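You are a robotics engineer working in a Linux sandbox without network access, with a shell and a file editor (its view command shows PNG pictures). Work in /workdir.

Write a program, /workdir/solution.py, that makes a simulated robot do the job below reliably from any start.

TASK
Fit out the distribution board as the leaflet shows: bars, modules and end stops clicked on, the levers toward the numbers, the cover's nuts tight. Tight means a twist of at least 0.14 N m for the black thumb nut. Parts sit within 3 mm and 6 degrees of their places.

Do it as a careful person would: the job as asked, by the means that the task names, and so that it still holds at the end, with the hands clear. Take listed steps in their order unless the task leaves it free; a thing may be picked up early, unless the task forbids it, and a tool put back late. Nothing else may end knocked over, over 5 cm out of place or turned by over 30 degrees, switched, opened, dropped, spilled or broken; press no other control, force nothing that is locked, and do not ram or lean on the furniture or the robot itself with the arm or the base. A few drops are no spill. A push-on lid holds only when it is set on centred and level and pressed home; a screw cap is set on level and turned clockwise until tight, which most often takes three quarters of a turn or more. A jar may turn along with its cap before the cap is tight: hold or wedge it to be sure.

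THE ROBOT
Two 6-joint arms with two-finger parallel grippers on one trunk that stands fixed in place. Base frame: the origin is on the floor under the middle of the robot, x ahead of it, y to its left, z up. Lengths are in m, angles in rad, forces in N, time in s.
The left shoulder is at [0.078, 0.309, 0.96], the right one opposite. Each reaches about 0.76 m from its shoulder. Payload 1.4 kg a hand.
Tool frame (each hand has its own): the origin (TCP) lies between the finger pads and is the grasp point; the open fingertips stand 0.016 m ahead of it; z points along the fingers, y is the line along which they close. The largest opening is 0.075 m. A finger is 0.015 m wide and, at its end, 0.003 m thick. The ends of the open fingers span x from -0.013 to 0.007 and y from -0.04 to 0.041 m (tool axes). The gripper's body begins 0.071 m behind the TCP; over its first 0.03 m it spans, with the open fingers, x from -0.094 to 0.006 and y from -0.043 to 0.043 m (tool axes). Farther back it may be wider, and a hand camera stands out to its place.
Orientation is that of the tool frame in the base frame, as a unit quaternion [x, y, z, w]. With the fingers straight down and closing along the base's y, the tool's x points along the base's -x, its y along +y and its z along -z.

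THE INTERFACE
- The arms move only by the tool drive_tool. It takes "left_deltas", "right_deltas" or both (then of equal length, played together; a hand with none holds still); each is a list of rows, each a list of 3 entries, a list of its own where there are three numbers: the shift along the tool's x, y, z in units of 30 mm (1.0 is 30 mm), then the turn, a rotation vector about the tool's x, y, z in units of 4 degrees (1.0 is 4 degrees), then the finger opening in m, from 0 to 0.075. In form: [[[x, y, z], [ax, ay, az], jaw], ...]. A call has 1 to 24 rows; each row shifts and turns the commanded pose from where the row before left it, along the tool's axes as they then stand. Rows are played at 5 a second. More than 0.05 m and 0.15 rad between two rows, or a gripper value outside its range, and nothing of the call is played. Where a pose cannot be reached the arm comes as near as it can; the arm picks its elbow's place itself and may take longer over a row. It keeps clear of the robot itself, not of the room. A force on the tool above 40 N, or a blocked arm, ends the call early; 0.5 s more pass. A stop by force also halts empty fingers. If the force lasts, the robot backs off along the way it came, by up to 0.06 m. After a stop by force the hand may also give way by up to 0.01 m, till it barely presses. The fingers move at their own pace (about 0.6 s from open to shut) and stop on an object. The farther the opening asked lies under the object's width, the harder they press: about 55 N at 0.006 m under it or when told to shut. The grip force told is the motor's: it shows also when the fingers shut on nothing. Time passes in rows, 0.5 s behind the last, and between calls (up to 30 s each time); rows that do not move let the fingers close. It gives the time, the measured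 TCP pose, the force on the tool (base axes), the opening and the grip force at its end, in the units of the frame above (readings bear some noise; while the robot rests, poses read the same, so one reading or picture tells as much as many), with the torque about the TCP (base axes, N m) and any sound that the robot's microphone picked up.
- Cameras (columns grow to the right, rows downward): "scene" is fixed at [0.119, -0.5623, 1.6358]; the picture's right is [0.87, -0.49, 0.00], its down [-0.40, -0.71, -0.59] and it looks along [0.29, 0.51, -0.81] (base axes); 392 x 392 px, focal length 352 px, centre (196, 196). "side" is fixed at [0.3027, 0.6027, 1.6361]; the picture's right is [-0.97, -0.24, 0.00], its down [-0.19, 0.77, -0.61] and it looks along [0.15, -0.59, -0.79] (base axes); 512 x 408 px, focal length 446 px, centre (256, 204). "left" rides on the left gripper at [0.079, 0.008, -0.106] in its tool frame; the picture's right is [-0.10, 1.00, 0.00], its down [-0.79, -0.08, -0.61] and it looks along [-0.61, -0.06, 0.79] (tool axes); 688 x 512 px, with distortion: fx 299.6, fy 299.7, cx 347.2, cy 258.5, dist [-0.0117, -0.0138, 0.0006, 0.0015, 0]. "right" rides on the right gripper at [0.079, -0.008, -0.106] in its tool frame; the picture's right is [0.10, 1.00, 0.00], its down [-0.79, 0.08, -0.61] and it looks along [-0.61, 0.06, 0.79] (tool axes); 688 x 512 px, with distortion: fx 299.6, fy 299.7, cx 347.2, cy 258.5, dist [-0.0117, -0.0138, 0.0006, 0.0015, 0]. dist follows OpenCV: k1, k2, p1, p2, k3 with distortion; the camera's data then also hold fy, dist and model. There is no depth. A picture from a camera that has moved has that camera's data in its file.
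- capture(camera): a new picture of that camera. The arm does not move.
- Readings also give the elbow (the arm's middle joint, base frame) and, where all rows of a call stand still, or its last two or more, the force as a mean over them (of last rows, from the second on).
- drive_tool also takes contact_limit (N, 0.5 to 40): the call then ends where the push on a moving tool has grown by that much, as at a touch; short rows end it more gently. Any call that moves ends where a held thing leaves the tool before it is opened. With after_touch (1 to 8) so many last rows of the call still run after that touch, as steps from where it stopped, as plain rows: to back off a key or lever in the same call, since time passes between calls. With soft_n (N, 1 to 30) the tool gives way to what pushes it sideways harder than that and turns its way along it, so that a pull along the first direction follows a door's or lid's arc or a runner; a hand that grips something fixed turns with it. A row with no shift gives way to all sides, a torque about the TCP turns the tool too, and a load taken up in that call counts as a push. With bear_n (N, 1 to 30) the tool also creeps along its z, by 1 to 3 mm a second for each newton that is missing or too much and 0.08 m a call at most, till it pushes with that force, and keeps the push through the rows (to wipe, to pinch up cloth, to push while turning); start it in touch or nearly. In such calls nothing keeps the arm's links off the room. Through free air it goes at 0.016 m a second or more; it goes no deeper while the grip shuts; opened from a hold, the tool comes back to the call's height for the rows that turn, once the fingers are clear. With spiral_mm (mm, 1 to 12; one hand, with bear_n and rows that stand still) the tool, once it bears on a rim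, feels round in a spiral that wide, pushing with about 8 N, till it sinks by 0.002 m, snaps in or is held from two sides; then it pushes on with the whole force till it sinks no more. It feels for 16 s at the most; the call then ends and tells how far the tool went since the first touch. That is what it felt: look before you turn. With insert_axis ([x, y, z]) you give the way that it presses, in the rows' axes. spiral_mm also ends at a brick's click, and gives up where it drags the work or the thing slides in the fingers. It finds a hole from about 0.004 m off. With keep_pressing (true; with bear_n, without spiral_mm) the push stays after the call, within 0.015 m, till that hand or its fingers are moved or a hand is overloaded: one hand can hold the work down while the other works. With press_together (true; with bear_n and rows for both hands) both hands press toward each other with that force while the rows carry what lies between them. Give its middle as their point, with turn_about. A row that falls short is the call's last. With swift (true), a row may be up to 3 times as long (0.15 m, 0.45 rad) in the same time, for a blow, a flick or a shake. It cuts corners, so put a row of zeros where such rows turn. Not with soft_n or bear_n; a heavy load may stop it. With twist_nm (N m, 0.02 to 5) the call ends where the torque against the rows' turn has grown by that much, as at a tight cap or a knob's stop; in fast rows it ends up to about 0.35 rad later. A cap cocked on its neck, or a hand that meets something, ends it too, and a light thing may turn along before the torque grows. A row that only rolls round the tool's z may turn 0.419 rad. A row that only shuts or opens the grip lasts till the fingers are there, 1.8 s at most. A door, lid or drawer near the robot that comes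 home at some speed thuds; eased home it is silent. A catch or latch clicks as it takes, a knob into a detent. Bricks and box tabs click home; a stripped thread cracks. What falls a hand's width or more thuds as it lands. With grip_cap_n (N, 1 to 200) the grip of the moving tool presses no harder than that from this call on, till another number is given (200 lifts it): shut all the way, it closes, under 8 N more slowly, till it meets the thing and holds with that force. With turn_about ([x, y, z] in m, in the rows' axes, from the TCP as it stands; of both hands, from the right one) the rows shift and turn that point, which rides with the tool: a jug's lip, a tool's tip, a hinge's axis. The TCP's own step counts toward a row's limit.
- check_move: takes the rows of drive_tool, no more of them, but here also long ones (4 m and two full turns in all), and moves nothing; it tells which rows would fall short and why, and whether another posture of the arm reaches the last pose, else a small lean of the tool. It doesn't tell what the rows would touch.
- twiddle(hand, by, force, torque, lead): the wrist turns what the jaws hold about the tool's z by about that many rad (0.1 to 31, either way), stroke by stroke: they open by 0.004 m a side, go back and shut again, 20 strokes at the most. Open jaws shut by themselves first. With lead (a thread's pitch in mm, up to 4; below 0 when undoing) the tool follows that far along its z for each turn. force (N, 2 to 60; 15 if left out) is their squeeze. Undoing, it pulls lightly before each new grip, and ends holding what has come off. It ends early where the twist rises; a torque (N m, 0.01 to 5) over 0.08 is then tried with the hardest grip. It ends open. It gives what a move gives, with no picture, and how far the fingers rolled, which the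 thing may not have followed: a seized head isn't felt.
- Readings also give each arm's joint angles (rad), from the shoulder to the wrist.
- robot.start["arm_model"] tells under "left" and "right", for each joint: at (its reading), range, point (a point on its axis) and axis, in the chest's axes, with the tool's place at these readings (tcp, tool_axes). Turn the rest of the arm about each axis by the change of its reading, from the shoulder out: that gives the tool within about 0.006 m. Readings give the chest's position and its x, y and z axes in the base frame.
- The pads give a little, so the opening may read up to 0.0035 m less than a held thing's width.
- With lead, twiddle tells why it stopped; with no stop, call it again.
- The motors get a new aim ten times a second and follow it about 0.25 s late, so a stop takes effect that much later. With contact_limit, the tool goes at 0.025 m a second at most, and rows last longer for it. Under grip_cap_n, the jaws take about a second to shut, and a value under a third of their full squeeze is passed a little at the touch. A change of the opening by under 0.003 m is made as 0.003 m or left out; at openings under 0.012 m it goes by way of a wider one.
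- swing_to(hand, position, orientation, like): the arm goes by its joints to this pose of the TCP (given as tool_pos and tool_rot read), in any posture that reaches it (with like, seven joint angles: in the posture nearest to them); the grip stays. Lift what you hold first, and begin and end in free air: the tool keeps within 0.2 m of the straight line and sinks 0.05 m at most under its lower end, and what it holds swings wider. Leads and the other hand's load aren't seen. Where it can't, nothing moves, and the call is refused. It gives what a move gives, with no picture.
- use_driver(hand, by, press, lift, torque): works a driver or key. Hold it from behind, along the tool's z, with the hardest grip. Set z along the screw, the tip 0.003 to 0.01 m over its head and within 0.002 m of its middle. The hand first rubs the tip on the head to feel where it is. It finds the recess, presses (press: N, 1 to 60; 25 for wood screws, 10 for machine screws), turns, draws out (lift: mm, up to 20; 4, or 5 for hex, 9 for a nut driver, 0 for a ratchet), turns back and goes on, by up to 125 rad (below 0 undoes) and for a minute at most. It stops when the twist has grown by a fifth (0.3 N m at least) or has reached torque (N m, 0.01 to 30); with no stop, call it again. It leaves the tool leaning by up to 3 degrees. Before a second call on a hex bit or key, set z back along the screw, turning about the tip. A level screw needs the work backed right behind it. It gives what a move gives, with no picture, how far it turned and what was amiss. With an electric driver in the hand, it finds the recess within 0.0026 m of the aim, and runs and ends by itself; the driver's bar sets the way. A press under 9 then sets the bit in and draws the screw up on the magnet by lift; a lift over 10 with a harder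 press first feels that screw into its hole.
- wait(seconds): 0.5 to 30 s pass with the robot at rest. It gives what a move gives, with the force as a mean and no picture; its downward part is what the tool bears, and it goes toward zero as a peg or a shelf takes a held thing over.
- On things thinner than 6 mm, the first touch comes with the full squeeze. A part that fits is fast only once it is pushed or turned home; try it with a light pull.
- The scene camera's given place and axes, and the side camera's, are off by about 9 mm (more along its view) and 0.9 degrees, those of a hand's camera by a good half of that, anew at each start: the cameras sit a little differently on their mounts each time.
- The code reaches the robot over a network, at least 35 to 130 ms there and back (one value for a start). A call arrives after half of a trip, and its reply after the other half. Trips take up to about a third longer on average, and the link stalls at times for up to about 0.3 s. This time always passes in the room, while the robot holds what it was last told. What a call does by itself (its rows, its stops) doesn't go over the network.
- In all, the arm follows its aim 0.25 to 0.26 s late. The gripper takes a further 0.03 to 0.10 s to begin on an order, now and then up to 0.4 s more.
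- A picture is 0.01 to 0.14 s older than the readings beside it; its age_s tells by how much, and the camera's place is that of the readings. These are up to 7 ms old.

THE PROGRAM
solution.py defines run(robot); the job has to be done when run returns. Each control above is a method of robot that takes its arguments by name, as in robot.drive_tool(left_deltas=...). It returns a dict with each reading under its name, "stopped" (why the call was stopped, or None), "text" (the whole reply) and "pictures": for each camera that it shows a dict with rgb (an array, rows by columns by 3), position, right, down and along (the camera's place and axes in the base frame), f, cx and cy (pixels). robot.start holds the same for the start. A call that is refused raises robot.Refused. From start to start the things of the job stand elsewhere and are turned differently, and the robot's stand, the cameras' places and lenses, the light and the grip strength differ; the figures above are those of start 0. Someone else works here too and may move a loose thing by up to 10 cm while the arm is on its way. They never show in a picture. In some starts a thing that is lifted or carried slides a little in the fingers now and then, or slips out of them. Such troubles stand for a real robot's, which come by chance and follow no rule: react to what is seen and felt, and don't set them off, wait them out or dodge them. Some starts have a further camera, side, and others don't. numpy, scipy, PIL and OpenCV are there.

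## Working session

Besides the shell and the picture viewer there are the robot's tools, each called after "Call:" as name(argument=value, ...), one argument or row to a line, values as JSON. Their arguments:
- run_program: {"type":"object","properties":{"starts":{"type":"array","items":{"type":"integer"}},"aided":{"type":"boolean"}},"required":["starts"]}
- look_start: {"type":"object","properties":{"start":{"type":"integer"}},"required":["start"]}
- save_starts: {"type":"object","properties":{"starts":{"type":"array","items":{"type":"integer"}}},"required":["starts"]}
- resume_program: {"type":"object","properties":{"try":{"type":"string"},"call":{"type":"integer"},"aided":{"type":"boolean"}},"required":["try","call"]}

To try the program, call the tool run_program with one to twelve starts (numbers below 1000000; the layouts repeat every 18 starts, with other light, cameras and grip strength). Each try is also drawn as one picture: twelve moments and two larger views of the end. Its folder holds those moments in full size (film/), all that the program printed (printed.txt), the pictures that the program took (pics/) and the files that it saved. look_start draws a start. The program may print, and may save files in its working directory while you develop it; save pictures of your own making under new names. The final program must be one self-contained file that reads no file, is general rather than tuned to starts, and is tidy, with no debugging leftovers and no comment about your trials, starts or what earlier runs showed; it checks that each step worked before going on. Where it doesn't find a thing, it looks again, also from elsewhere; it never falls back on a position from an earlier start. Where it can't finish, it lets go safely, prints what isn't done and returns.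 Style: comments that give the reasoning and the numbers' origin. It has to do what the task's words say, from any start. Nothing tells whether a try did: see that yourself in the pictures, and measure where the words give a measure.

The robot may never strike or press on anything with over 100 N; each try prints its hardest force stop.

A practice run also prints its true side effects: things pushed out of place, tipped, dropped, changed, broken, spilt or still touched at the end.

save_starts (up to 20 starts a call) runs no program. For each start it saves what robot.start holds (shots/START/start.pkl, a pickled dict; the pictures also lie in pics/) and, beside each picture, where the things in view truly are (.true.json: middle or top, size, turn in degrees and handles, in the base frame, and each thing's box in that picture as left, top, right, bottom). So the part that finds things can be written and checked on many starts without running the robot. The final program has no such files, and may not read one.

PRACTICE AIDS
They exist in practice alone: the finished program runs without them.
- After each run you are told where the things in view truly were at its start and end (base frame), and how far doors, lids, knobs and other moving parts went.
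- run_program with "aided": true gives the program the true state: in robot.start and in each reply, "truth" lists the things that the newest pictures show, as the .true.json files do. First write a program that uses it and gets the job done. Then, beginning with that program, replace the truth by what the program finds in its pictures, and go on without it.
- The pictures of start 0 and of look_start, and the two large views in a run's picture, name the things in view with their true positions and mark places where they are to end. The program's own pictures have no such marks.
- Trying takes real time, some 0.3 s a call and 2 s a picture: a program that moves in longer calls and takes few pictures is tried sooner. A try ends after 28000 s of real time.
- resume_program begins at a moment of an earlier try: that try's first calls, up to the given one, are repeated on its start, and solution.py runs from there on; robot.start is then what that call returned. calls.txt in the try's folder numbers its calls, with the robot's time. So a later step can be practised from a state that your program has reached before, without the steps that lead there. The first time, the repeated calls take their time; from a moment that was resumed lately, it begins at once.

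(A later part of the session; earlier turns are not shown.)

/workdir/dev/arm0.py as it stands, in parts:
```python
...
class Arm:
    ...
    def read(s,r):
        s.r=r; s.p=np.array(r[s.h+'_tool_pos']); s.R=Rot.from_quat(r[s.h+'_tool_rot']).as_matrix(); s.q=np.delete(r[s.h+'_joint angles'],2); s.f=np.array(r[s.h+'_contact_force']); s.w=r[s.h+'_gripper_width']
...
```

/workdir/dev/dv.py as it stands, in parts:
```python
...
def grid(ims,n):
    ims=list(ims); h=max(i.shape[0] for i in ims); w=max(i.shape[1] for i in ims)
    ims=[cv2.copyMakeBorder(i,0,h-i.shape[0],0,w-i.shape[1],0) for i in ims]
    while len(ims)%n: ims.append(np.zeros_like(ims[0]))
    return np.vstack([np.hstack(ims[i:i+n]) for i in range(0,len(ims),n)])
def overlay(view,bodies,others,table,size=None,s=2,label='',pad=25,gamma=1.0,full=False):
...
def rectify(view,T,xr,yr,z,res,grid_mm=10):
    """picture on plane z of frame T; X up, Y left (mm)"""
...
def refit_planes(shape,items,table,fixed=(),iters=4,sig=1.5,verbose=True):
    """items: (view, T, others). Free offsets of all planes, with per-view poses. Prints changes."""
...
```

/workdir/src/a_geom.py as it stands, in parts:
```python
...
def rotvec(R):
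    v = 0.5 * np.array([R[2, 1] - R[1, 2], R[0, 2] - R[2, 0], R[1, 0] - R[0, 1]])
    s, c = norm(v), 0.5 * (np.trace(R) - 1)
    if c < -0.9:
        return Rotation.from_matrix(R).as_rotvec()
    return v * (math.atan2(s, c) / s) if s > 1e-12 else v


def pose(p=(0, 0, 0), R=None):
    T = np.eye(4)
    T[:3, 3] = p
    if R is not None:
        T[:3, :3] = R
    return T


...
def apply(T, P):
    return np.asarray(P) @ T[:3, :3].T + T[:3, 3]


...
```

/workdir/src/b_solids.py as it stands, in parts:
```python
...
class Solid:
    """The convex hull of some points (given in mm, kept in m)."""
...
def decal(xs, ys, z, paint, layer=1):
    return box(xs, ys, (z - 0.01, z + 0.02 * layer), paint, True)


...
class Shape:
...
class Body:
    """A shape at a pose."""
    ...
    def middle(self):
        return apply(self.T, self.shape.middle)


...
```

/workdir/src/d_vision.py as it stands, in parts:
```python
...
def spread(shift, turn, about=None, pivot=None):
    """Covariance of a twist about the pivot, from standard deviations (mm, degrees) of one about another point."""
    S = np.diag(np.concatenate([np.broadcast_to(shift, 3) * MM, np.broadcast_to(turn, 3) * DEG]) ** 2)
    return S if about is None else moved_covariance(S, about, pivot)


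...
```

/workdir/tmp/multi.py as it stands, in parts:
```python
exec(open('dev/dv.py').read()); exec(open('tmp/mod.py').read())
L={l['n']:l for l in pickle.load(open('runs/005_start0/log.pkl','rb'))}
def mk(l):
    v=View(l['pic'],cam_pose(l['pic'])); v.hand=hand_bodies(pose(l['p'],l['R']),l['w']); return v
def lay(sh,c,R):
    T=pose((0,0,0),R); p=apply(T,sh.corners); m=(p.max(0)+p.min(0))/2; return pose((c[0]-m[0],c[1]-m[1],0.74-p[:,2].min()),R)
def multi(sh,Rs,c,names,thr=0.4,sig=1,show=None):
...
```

View /workdir/tmp/a.png

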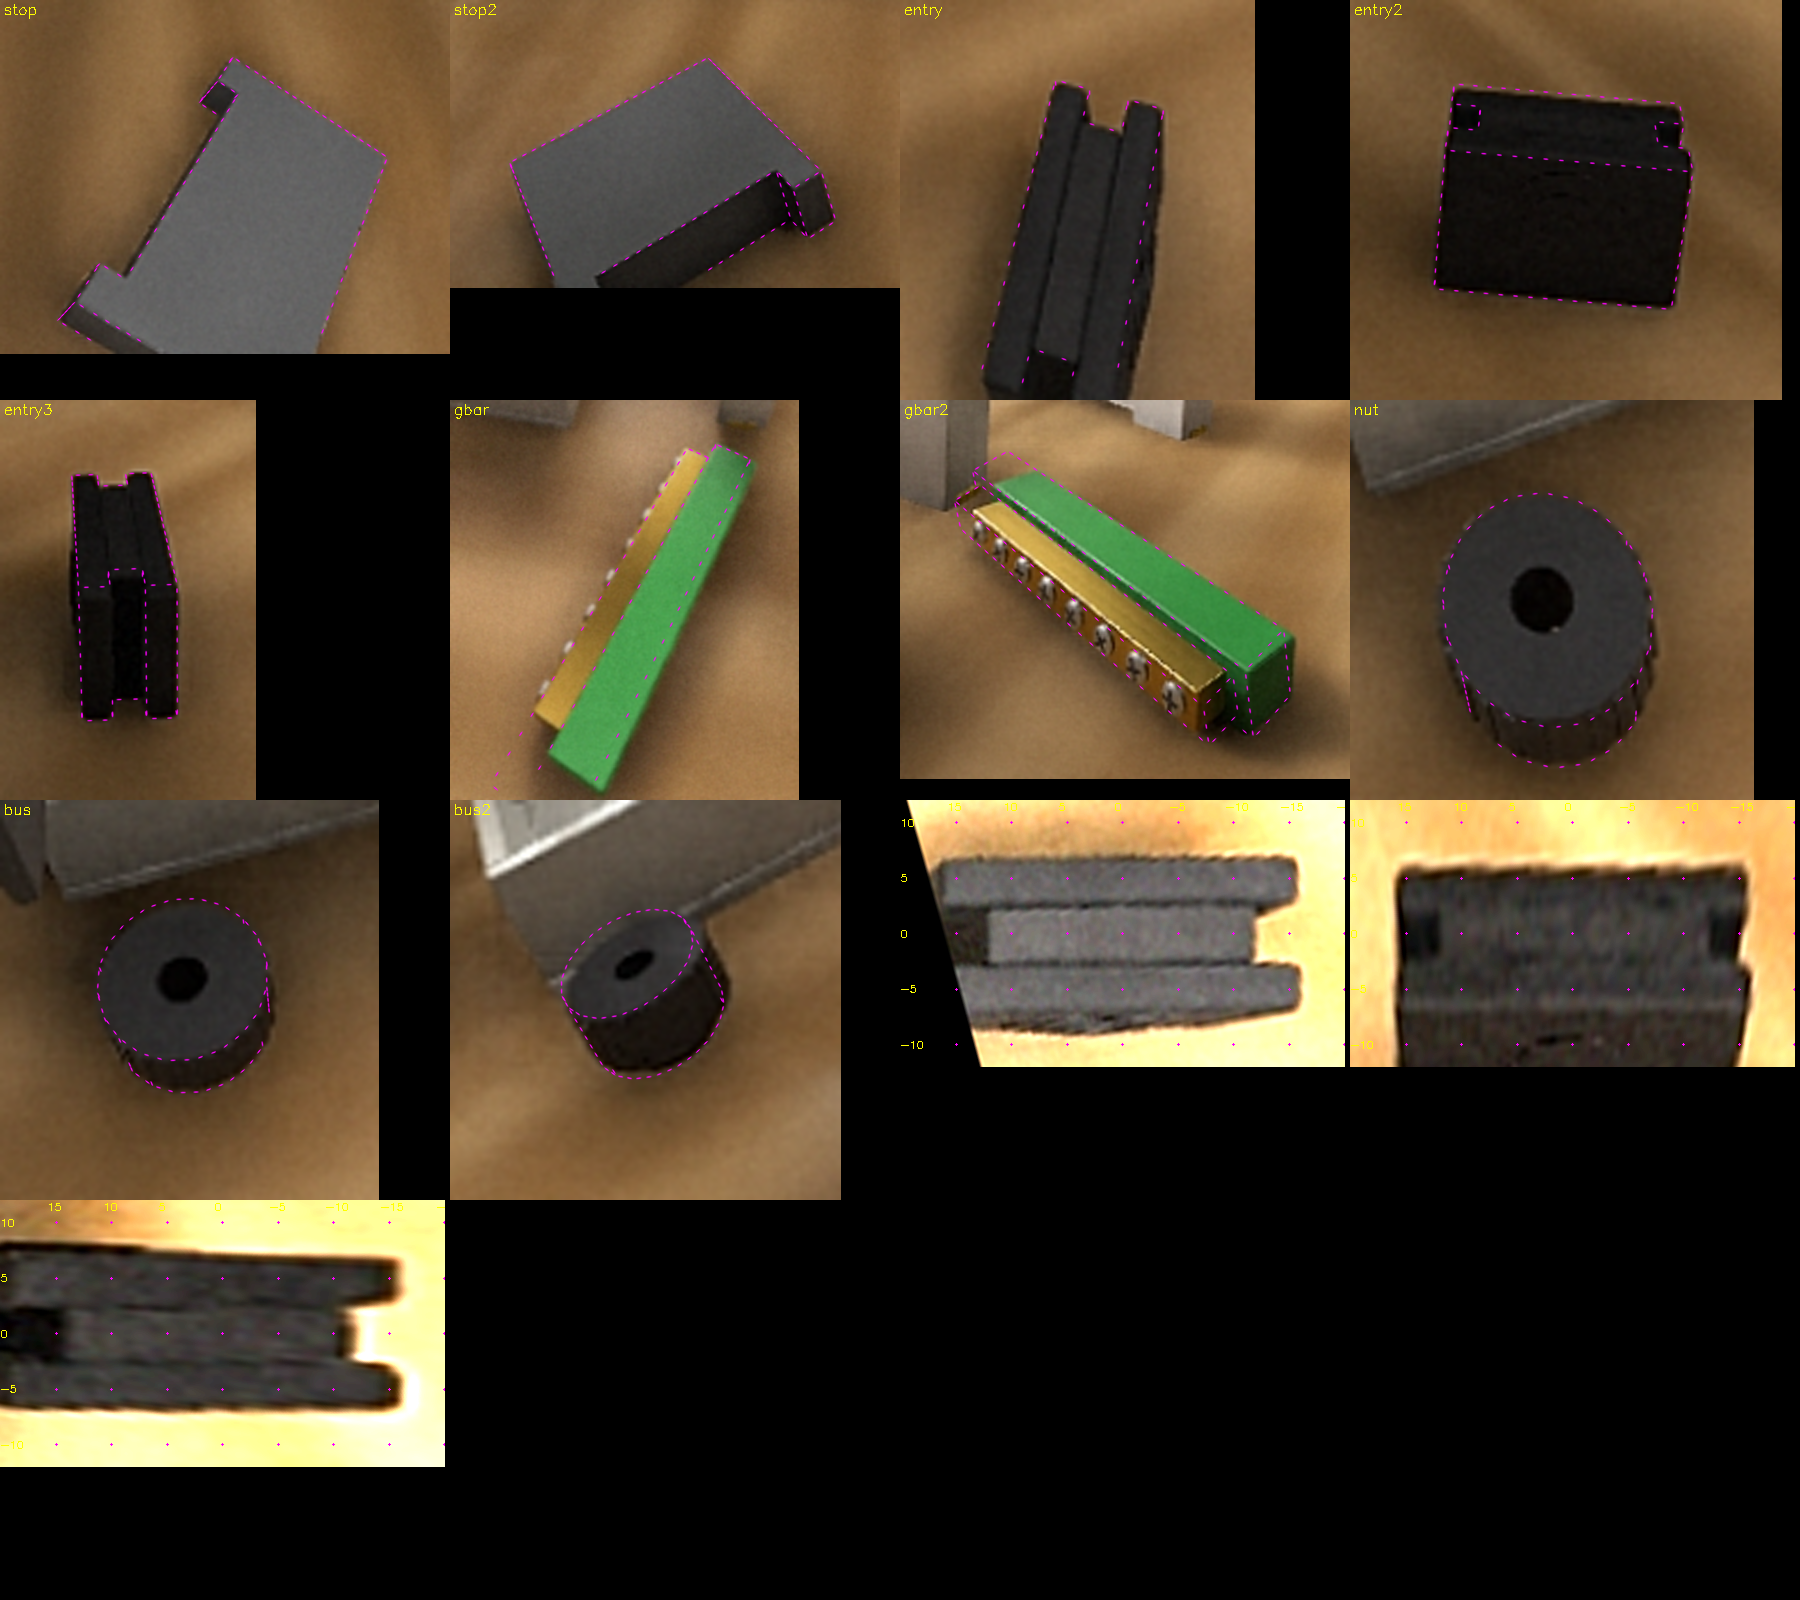

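```bash
cd /workdir; cat > tmp/t.py <<'E'
exec(open('dev/dv.py').read())
L={l['n']:l for l in pickle.load(open('runs/005_start0/log.pkl','rb'))}
ims=[]
for n in ['cover','rcd','rest','rest2','holdL','gbar']:
    im=np.ascontiguousarray(L[n]['pic']['rgb'][::-1,::-1,::-1]); cv2.putText(im,n,(3,14),0,0.5,(0,255,255),1); ims.append(im)
cv2.imwrite('tmp/a.png',grid(ims,3))
E
python tmp/t.py
```

```text
(no output)
```

View /workdir/tmp/a.png

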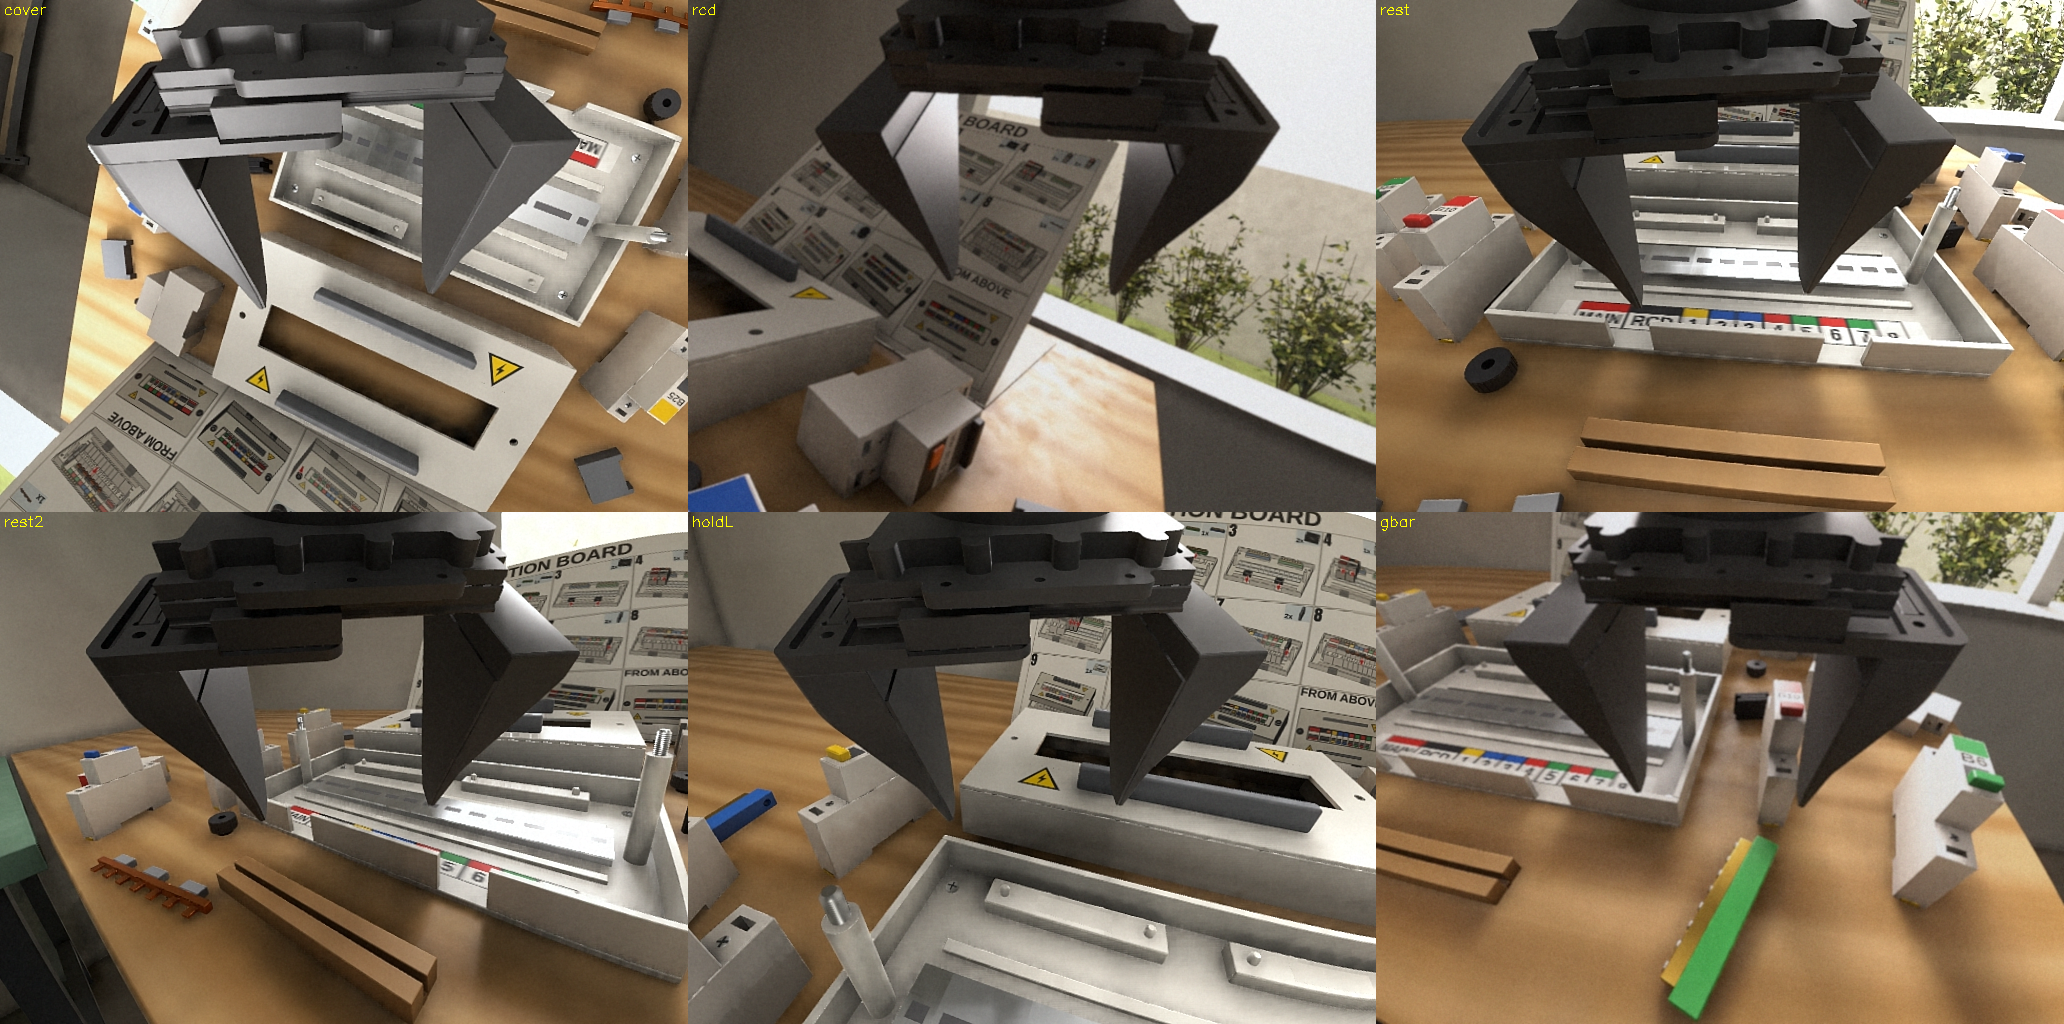

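```bash
cd /workdir; cat > tmp/t.py <<'E'
exec(open('tmp/multi.py').read().split("if __name__")[0])
ims=[]
P='plastic'
cov=Shape([box((24,80),(-146,146),(0,47),P),box((-80,-24),(-146,146),(0,47),P),box((-24,24),(109,146),(0,47),P),box((-24,24),(-146,-109),(0,47),P)],3)
cov=Shape([box((-80,80),(-146,146),(0,47),P),decal((-24,24),(-109,109),47,'slot')],3)
items,im,tab=multi(cov,[np.eye(3)],(0.676,-0.035),['cover','holdL','holdR'],thr=0.1,sig=1.3); ims+=im
r=[rectify(v,T,(-90,90),(-155,155),47,0.3,10) for v,T,_ in items[:1]]+[rectify(v,T,(-90,90),(-155,155),61,0.3,10) for v,T,_ in items[:1]]
cv2.imwrite('tmp/a.png',grid([grid(ims,3)]+r,1))
E
python tmp/t.py
```

```text
cover 0.75 0 [ 0.677 -0.025  0.729]
holdL 0.62 0 [ 0.677 -0.036  0.733]
holdR 0.51 0 [ 0.687 -0.037  0.744]
```

View /workdir/tmp/a.png

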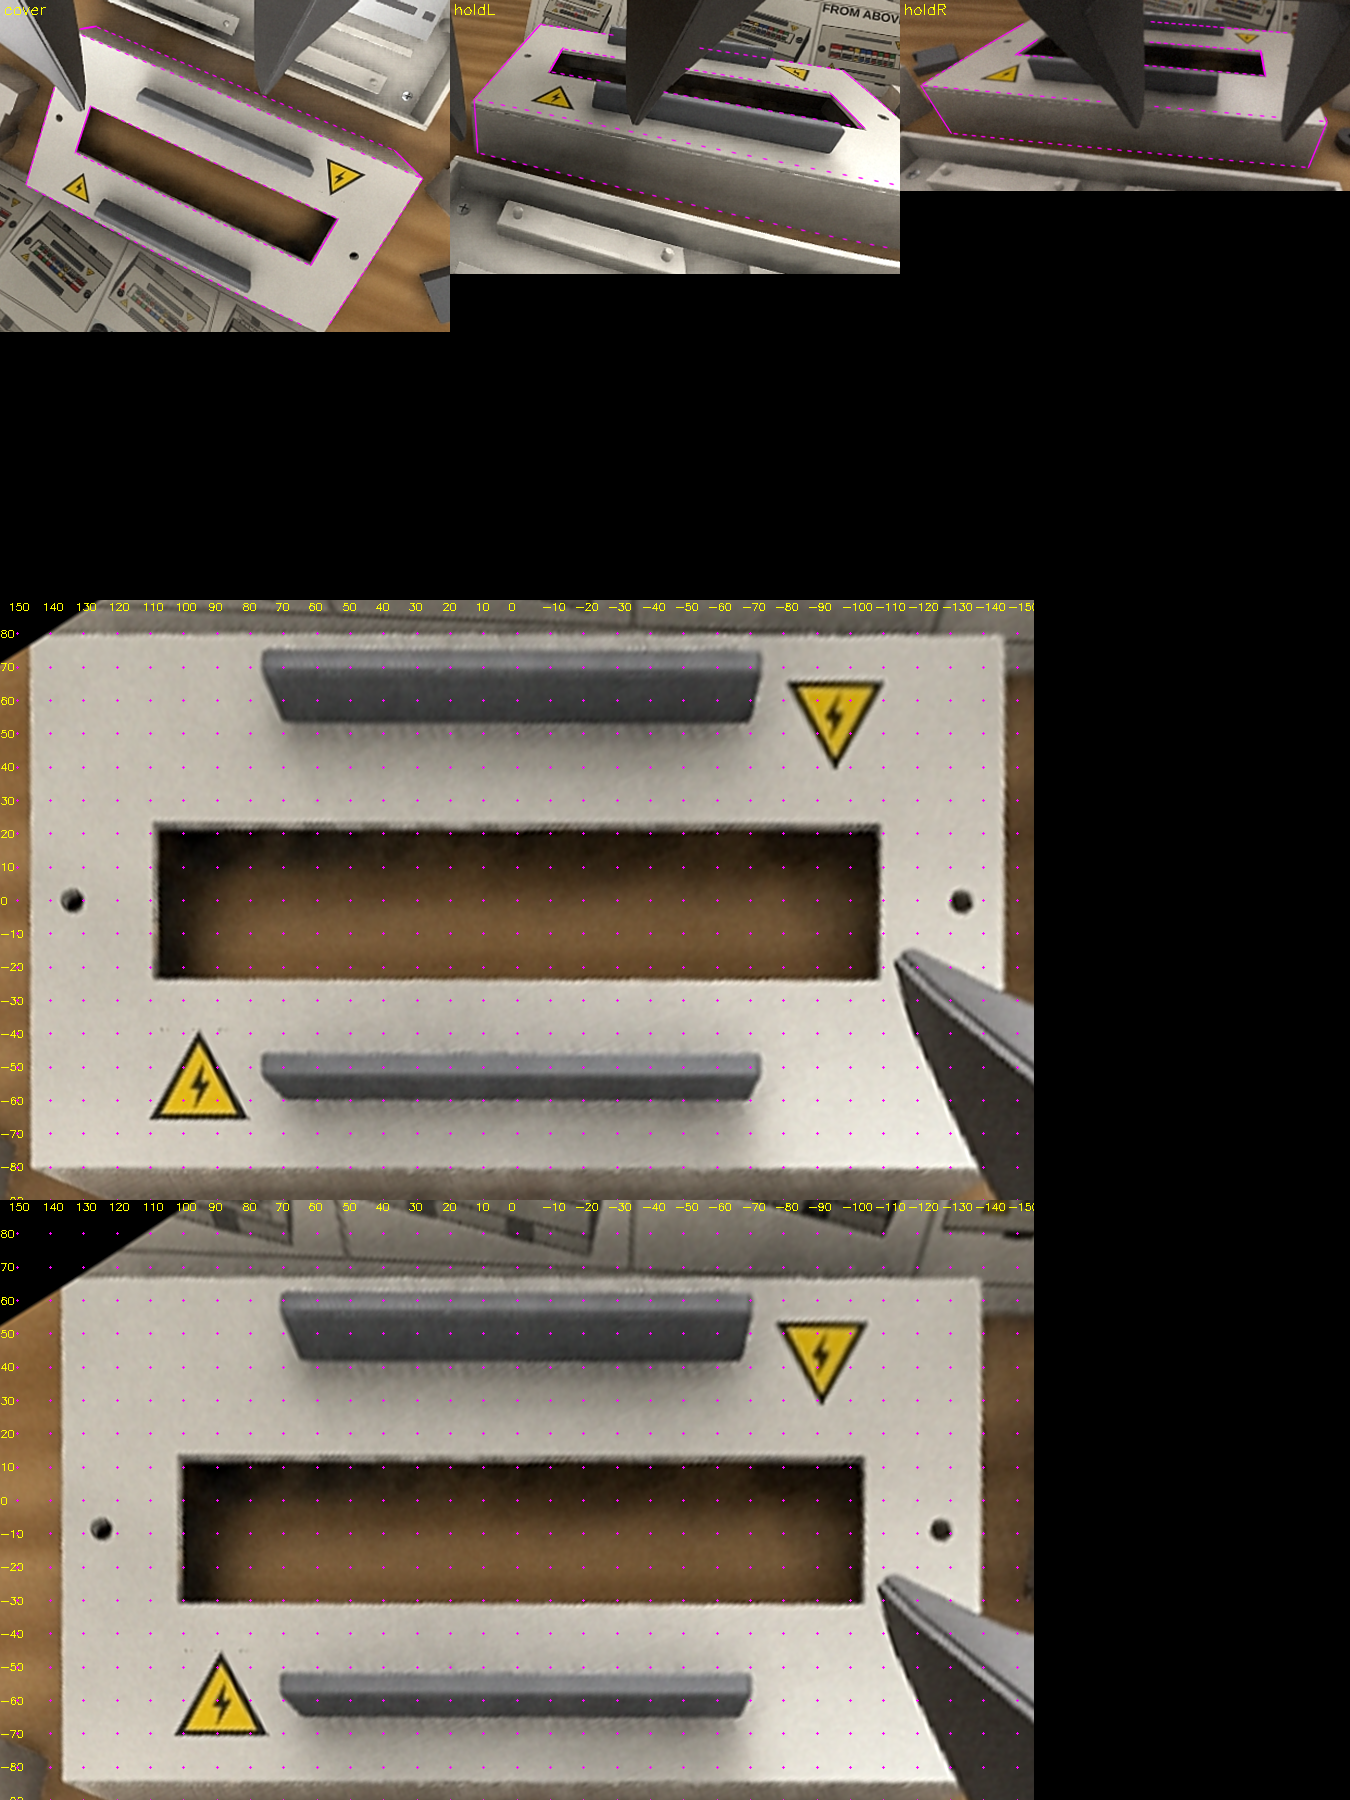

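```bash
cd /workdir; cat > src/c_models.py <<'E'


# ---------------------------------------------------------------------------
# The parts (mm, measured in close pictures). Each is given as it sits in the
# board: x away from the robot, y along the rail, origin under its middle.
# ---------------------------------------------------------------------------
WALL_TOP = 25.0
FOOT = 5.5  # height at which modules and end stops stand when on the rail
STUD_Y = 133.0
SEAT_BORDERS = (122, 108, 72, 36, 18, 0, -18, -36, -54, -72, -90, -108, -122)
BANDS = ("red", "black", "yellow", "blue", "blue", "red", "green", "red", "green")


def make_base():
    walls = (3, WALL_TOP)
    solids = [box((-80, 80), (-146, 146), (0, 3), "plastic"), box((76, 80), (-146, 146), walls, "plastic"),
              box((-80, -76), (-47.5, 47.5), walls, "plastic"), box((-17.5, 17.5), (-122, 122), (3, 10.5), "rail")]
    for s in (1, -1):
        solids += [box((-76, 76), (s * 142, s * 146), walls, "plastic"),
                   box((-80, -76), (s * 72.5, s * 146), walls, "plastic"),
                   box((s * 27, s * 33), (-119, 119), (3, FOOT), "plastic"),
                   box((53, 69), (s * 15, s * 109), (3, 12.4), "plastic"),
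                   rod(0, s * STUD_Y, 5.7, (3, 65), "plastic"), rod(0, s * STUD_Y, 3, (65, 76), "steel"),
                   rod(61, s * 24, 2.2, (12.4, 17.5), "plastic", 8), rod(61, s * 100, 2.2, (12.4, 17.5), "plastic", 8)]
    solids += [decal((-52, -44), ys, 3, band) for *ys, band in zip(SEAT_BORDERS[1:], SEAT_BORDERS[2:], BANDS)]
    solids += [decal((-3, 3), (a - 3, b + 3), 10.5, "slot") for a, b in zip(SEAT_BORDERS, SEAT_BORDERS[1:])]
    return Shape(solids)


def make_module(width, band):
    h = width / 2 - 0.2
    solids = [box((-42.5, 42.5), (-h, h), (5, 46), "plastic"), box((-22.5, 22.5), (-h, h), (46, 70), "plastic"),
              box((-42.5, -18), (-h, h), (0, 5), "plastic"), box((18, 42.5), (-h, h), (0, 5), "plastic")]
    if band:
        solids += [box((-18.7, -12.8), (3 - h, h - 3), (70, 76), band), decal((8, 21.3), (1 - h, h - 1), 70, band),
                   decal((-13, -3), (3 - h, h - 3), 70, "slot")]
        solids += [decal((s * 34.6, s * 38.4), (y - 4.4, y + 4.4), 46, "black")
                   for s in (1, -1) for y in ((0,) if width < 20 else (-9, 9))]
    return Shape(solids, 2.5)


def make_bar(colour):
    return Shape([box((-7, 7), (-43, 43), (0, 10), colour), box((-4, 4), (-40, 40), (10, 18), "brass")], 2.5)


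def make_busbar():
    solids = [box((-3, 3), (-62, 62), (8, 12), "copper")]
    solids += [box((-0.8, 0.8), (y - 2.5, y + 2.5), (0, 8), "copper") for y in range(-54, 55, 18)]
    solids += [box((-3, 3), (y - 9, y + 9), (12, 20), "tab") for y in (-40, 0, 40)]
    return Shape(solids, 2.0)


def make_cover():
    top = (40, 43)
    solids = []
    for s in (1, -1):
        solids += [box((s * 23.5, s * 80), (-146, 146), top, "plastic"),
                   box((-23.5, 23.5), (s * 109, s * 146), top, "plastic"),
                   box((s * 77, s * 80), (-146, 146), (0, top[0]), "plastic"),
                   box((-77, 77), (s * 143, s * 146), (0, top[0]), "plastic"),
                   box((s * 54, s * 60), (-70, 70), (top[1], 61), "rib"),
                   rod(0, s * STUD_Y, 3.5, (top[1] - 0.01, top[1] + 0.02), "slot", 10, True)]
        for layer, (paint, half, near, far) in enumerate((("black", 14.5, 39.5, 65.5), ("yellow", 11.5, 42.5, 64))):
            corners = ((far, 95 - half), (far, 95 + half), (near, 95))
            solids.append(Solid([(s * x, -s * y, top[1] + dz) for x, y in corners for dz in (-0.01, 0.02 + 0.02 * layer)],
                                paint, True))
    return Shape(solids)


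BASE, COVER, BUSBAR = make_base(), make_cover(), make_busbar()
STOP = Shape([box((-24, 24), (-5, 5), (5, 40), "grey"), box((-24, -18), (-5, 5), (0, 5), "grey"),
              box((18, 24), (-5, 5), (0, 5), "grey")], 2.0)
ENTRY = Shape([box((-7, -2.6), (-16, 16), (0, 22), "black"), box((2.6, 7), (-16, 16), (0, 22), "black"),
               box((-2.6, 2.6), (-12.2, 12.2), (0, 22), "black")], 2.0)
NUT = Shape([rod(0, 0, 11, (0, 14), "black", 20)], 2.0)
REST = Shape([box((s * 2, s * 10), (-66, 66), (0, 14), "stand") for s in (1, -1)])


def hand_bodies(T, jaw):
    return [Body(FINGER, T @ pose((0, jaw / 2, 0))), Body(FINGER2, T @ pose((0, -jaw / 2, 0))), Body(PALM, T)]


def finger(s):
    return Shape([Solid([(x, s * y, z) for x, y, z in pts], "unknown") for pts in (
        [(7, -1, 18), (7, 4, 18), (-8, -1, 18), (-8, 4, 18), (7, -1, -72), (7, 27, -72), (7, 27, -46), (-64, -1, -44), (-64, 18, -44), (-64, -1, -72), (-64, 27, -72)],
        [(x, y, z) for x in (-96, 7) for y in (-1 if s > 0 else -35, 27) for z in (-58, -73)],
        [(x, y, z) for x in (-96, -50) for y in (-1, 27) for z in (-42, -73)])])


FINGER, FINGER2 = finger(1), finger(-1)
PALM = Shape([box((-96, 8), (-46, 46), (-110, -69), "unknown")])
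E
cat > tmp/scene0.py <<'E'
exec(open('tmp/multi.py').read().split("if __name__")[0])
def up(sh,x,y,yaw): return Body(sh,lay(sh,(x,y),rz((yaw+90)*DEG)))
M=make_module
known=[up(M(18,'yellow'),.575,.161,-102),up(M(18,'blue'),.343,.208,-68),up(M(18,'blue'),.594,-.281,-103),up(M(18,'red'),.461,-.242,-87),up(M(18,'green'),.472,.216,-72),up(M(18,'red'),.443,.141,-90),up(M(18,'green'),.424,-.332,-103),
 up(ENTRY,.532,.367,145),up(ENTRY,.541,-.219,108),up(NUT,.381,.091,0),up(COVER,.676,-.035,-90),Body(BASE,pose((.483,-.038,.74)))]
known.append(Body(STOP,lay(STOP,(.691,.212),rz(228*DEG)@rx(-90*DEG))))
def locate(n,bodies=known):
    v=mk(L[n]); tab=pose((0,0,.74)); piv=np.array(L[n]['T']); mv=np.eye(4)
    for sg in (1,0.3):
        f=fit(v,bodies,[],tab,piv,spread(9*sg,2.5*sg),carry=True); v.T=inv(f.move)@v.T
        for b in v.hand: b.T=inv(f.move)@b.T
        mv=f.move@mv
    return v,f,mv
if __name__=='__main__':
  tab=pose((0,0,.74)); V={}
  for n in L:
    v,f,mv=locate(n); V[n]=v; piv=np.array(L[n]['T']); print(n,L[n]['h'],round(f.score,2),f.count,np.round((apply(mv,piv)-piv)*1e3,1),np.round(rotvec(mv[:3,:3])/DEG,1),'sd',np.round(np.sqrt(np.diag(f.covariance))[:3]*1e3,1))
  pickle.dump({n:V[n].T for n in V},open('tmp/camT.pkl','wb'))
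  cv=known[10]; refit_planes(COVER,[(V[n],cv.T,[]) for n in ('cover','holdL','holdR','rcd','stop2')],tab,fixed=[(0,X),(0,Y)],iters=6,sig=2)
  ims=[overlay(V[n],known,[],tab,s=1,full=True,label=n) for n in ('cover','rest2','gbar','gbar2','bus2','bar2')]
  cv2.imwrite('tmp/a.png',grid(ims,3))
E
python tmp/scene0.py
```

```text
baseR right 0.55 450 [ 7.7  2.7 -0.3] [ 1.3 -1.3 -4.4] sd [0.1 0.1 0.2]
baseSR right 0.65 450 [2.6 0.9 0.3] [ 1.5  1.2 -3.3] sd [0.1 0.3 0.3]
holdR right 0.51 450 [4.4 7.2 1.8] [ 1.7 -2.1 -4.1] sd [0.1 0.2 0.2]
gbar right 0.56 432 [ 4.6  3.9 -4.2] [ 1.1 -1.7 -4.4] sd [0.2 0.3 0.2]
blank right 0.62 450 [ 3.9  1.2 -0.1] [ 1.3 -1.6 -4. ] sd [0.2 0.2 0.3]
rcd right 0.69 303 [5.8 2.8 8.2] [ 2.8 -2.  -2.8] sd [0.4 0.5 0.4]
base left 0.67 450 [ -0.5 -11.6   6.1] [-2.2  2.9  3.1] sd [0.1 0.2 0.2]
baseL left 0.53 450 [-2.1 -6.5  1.6] [-2.6  2.3  3.4] sd [0.1 0.2 0.2]
baseF left 0.61 450 [ -7.6  -2.5 -11.7] [-2.2  3.6  0.3] sd [0.3 0.2 0.3]
baseSL left 0.62 450 [-5.5  3.5 -3.2] [-2.   4.2  1.6] sd [0.1 0.2 0.2]
holdL left 0.64 450 [-3.8 -6.   0.1] [-3.   2.2  2.4] sd [0.1 0.2 0.2]
postL left 0.53 450 [-6.5 -5.3 -8.4] [-2.8  3.2  0.8] sd [0.2 0.2 0.2]
postR left 0.59 450 [-0.5 -7.4 -4.4] [-3.   3.2  1.4] sd [0.2 0.1 0.2]
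bus left 0.44 331 [-11.5  -6.8   5.9] [-2.2  3.   3.2] sd [0.1 0.2 0.3]
bus2 left 0.59 365 [-10.9   0.1  -8.4] [-2.7  3.   2.1] sd [0.3 0.3 0.2]
rest left 0.52 450 [-6.1 -8.2  2.9] [-2.5  2.9  2.5] sd [0.1 0.3 0.2]
rest2 left 0.59 450 [-2.3 -5.1 -3.1] [-1.7  2.2  3.4] sd [0.2 0.2 0.2]
main left 0.58 398 [-12.5  -7.7  -0.7] [-2.9  1.7  3.3] sd [0.1 0.2 0.2]
main2 left 0.66 280 [-7.4 -2.3 -6.7] [-3.5  2.3  1.5] sd [0.2 0.3 0.2]
main3 left 0.77 396 [ -0.2  -9.6 -12.2] [-2.8  0.7  1.2] sd [0.3 0.1 0.2]
blue left 0.64 450 [-9.5 -8.1 -2.4] [-3.6  2.4  2.4] sd [0.2 0.1 0.4]
blue2 left 0.63 450 [-7.9 -0.8 -5.9] [-3.3  3.3  1.3] sd [0.2 0.3 0.2]
entry left 0.61 450 [-8.8 -4.2 -4.7] [-3.3  1.5  2.2] sd [0.2 0.2 0.3]
entry2 left 0.83 102 [  3.7  -5.9 -10.5] [ 0.8 -2.7  1. ] sd [0.2 0.2 0.3]
entry3 left 0.27 360 [ -0.6  -8.  -12.4] [-2.5 -1.   1.4] sd [0.3 0.3 0.4]
stop left 0.93 86 [ 3.5 -8.9 -0.3] [-3.4  0.5  0.4] sd [0.2 0.1 0.4]
stop2 left 0.52 450 [-8.3  0.7 -7.9] [-3.1  2.9  0. ] sd [0.1 0.2 0.1]
bar left 0.55 450 [-12.    0.9  -5.5] [-3.   2.2  2.6] sd [0.1 0.2 0.2]
bar2 left 0.51 345 [-4.   3.8 -3.7] [-2.7  2.9  1.9] sd [0.2 0.2 0.2]
gbar2 left 0.5 450 [-6.5  3.8 -1.4] [-0.8  4.4  0.2] sd [0.2 0.2 0.2]
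nut left 0.54 450 [-9.9 -5.5 -0.3] [-2.6  3.2  2.2] sd [0.2 0.2 0.2]
cover left 0.6 450 [ 3.7 11.5 -7.8] [-2.4  1.9  1.8] sd [0.2 0.1 0.2]
 0 plastic  x   23.5    80.0  y -146.0   146.0  z   39.6    42.6 
 1 plastic  x  -23.5?   24.0? y  108.1   145.9  z   42.3    42.6 
 2 plastic  x   77.1?   79.7? y -145.7?  146.3? z   -0.2?   40.0?
 3 plastic  x  -77.0?   77.0? y  143.0?  146.2? z   -0.4?   40.0?
 4 rib      x   52.8    59.0  y  -69.5    69.8  z   43.2    60.6 
5 slot rod centre [ -0.4 133.1] dr -0.2 top 43.0
 6 black    x  -64.2    66.0  y  -64.2  -101.6  z   43.0    43.0 
 7 yellow   x  -63.9    64.1  y  -63.9  -103.6  z   43.0    43.0 
 8 plastic  x  -80.0   -23.4  y -145.7   145.9  z   40.0?   42.6 
 9 plastic  x  -23.5?   23.5? y -145.7  -108.5  z   40.2    43.0 
10 plastic  x  -80.0   -77.0? y -145.9   146.1  z   -0.4    40.0?
11 plastic  x  -77.0?   76.7? y -145.7? -143.4? z    0.1?   40.0?
12 rib      x  -59.6   -53.4  y  -69.4    69.7  z   43.2    61.0 
13 slot rod centre [  -0.2 -133. ] dr -0.2 top 43.0
14 black    x  -65.7  -102.1  y  102.1    64.3  z   43.0    43.0 
15 yellow   x  -63.8  -104.1  y  104.1    63.7  z   43.0    43.0 
```

View /workdir/tmp/a.png

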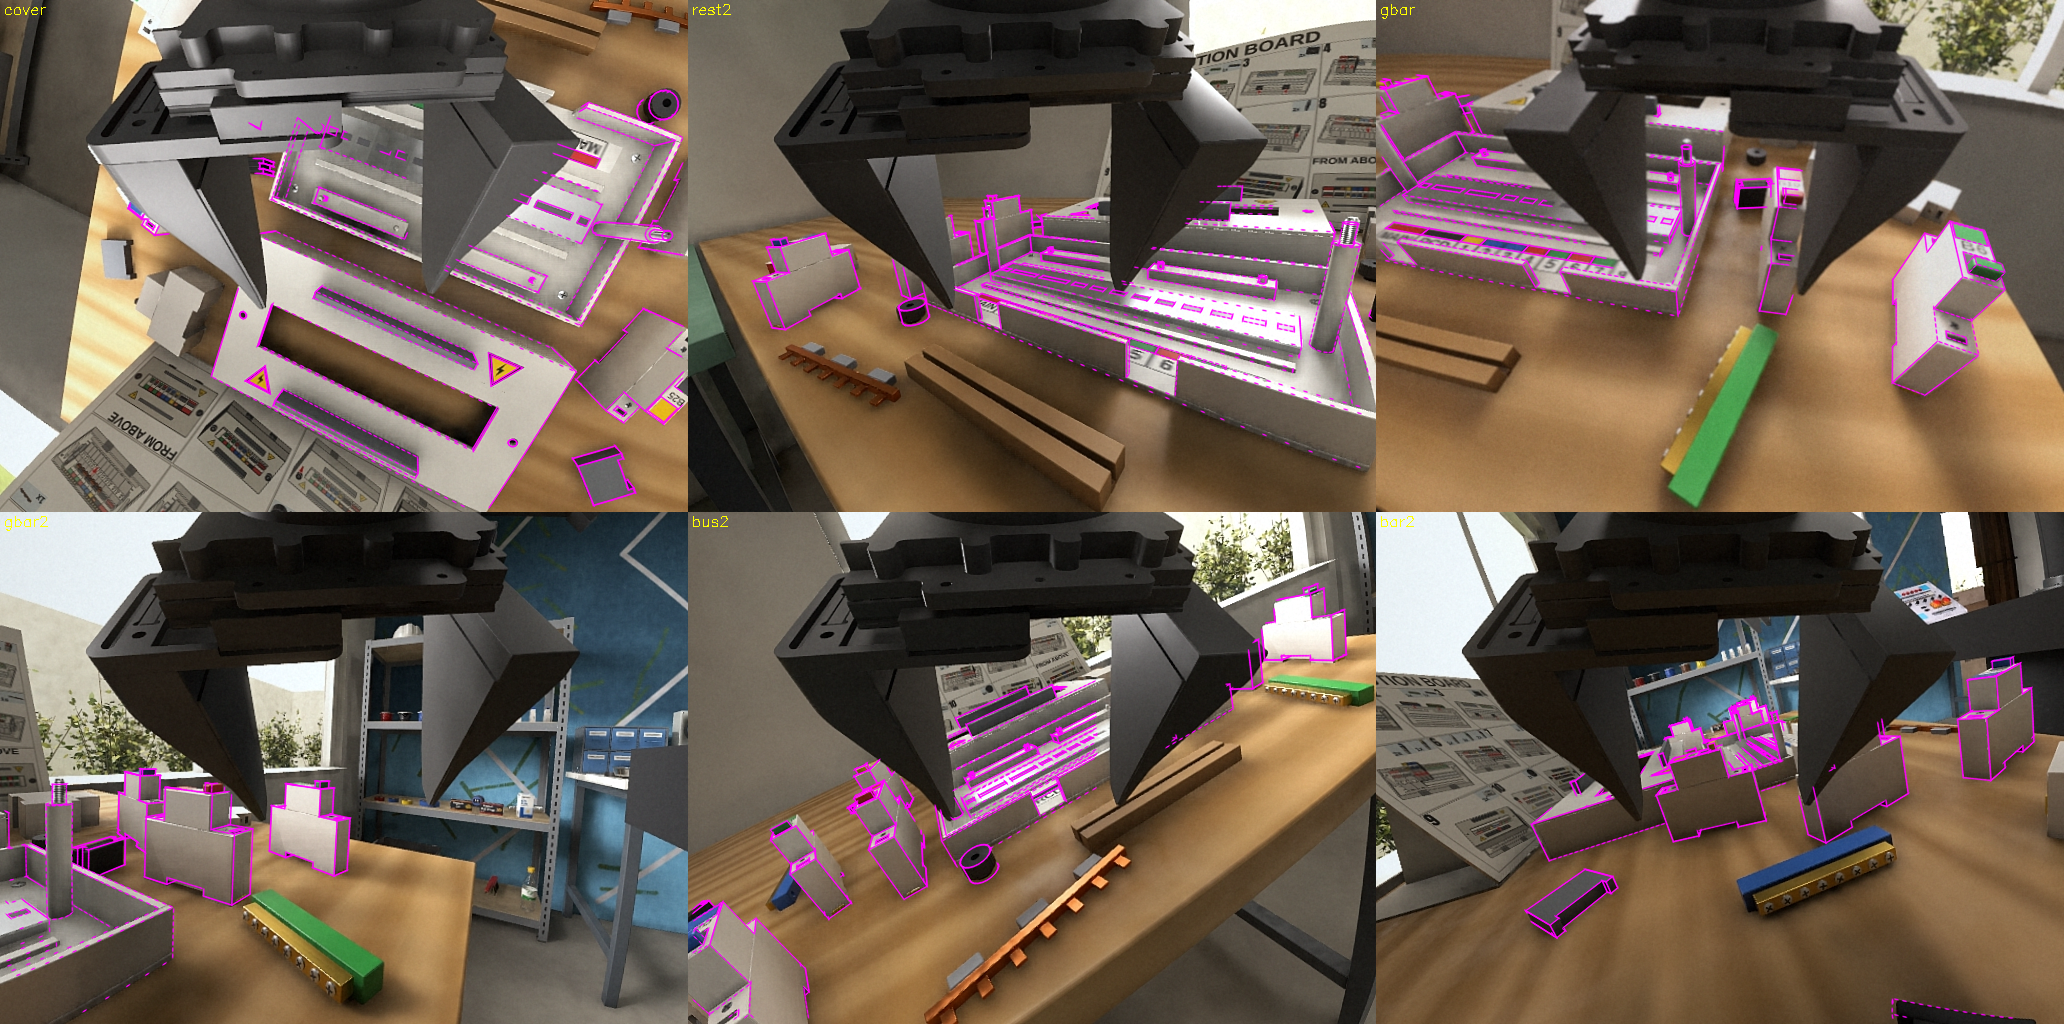

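```bash
cd /workdir; cat > tmp/t.py <<'E'
exec(open('tmp/scene0.py').read().rsplit("if __name__",1)[0])
cT=pickle.load(open('tmp/camT.pkl','rb'))
def vw(n):
    v=mk(L[n]); d=cT[n]@inv(v.T); v.T=cT[n]
    for b in v.hand: b.T=d@b.T
    return v
tab=pose((0,0,.74))
r=[]
T=pose((.313,.073,.74),rz(11*DEG))
r+=[rectify(vw(n),T,(-20,20),(-75,75),z,0.12,5) for n,z in (('bus',6),('bus2',6),('bus',4))]
cv2.imwrite('tmp/a.png',grid(r,1))
r=[]
T=pose((.335,-.21,.74),rz(65*DEG))
r+=[rectify(vw(n),T,(-30,30),(-60,60),z,0.15,5) for n,z in (('gbar',14),('gbar2',14))]
T=pose((.35,-.04,.74),rz(0))
r+=[rectify(vw(n),T,(-30,30),(-80,80),z,0.2,10) for n,z in (('rest',14),('rest2',14))]
cv2.imwrite('tmp/b.png',grid(r,2))
cv2.imwrite('tmp/a.png',grid([cv2.imread('tmp/a.png'),cv2.imread('tmp/b.png')],1)[:1750])
E
python tmp/t.py
```

```text
(no output)
```

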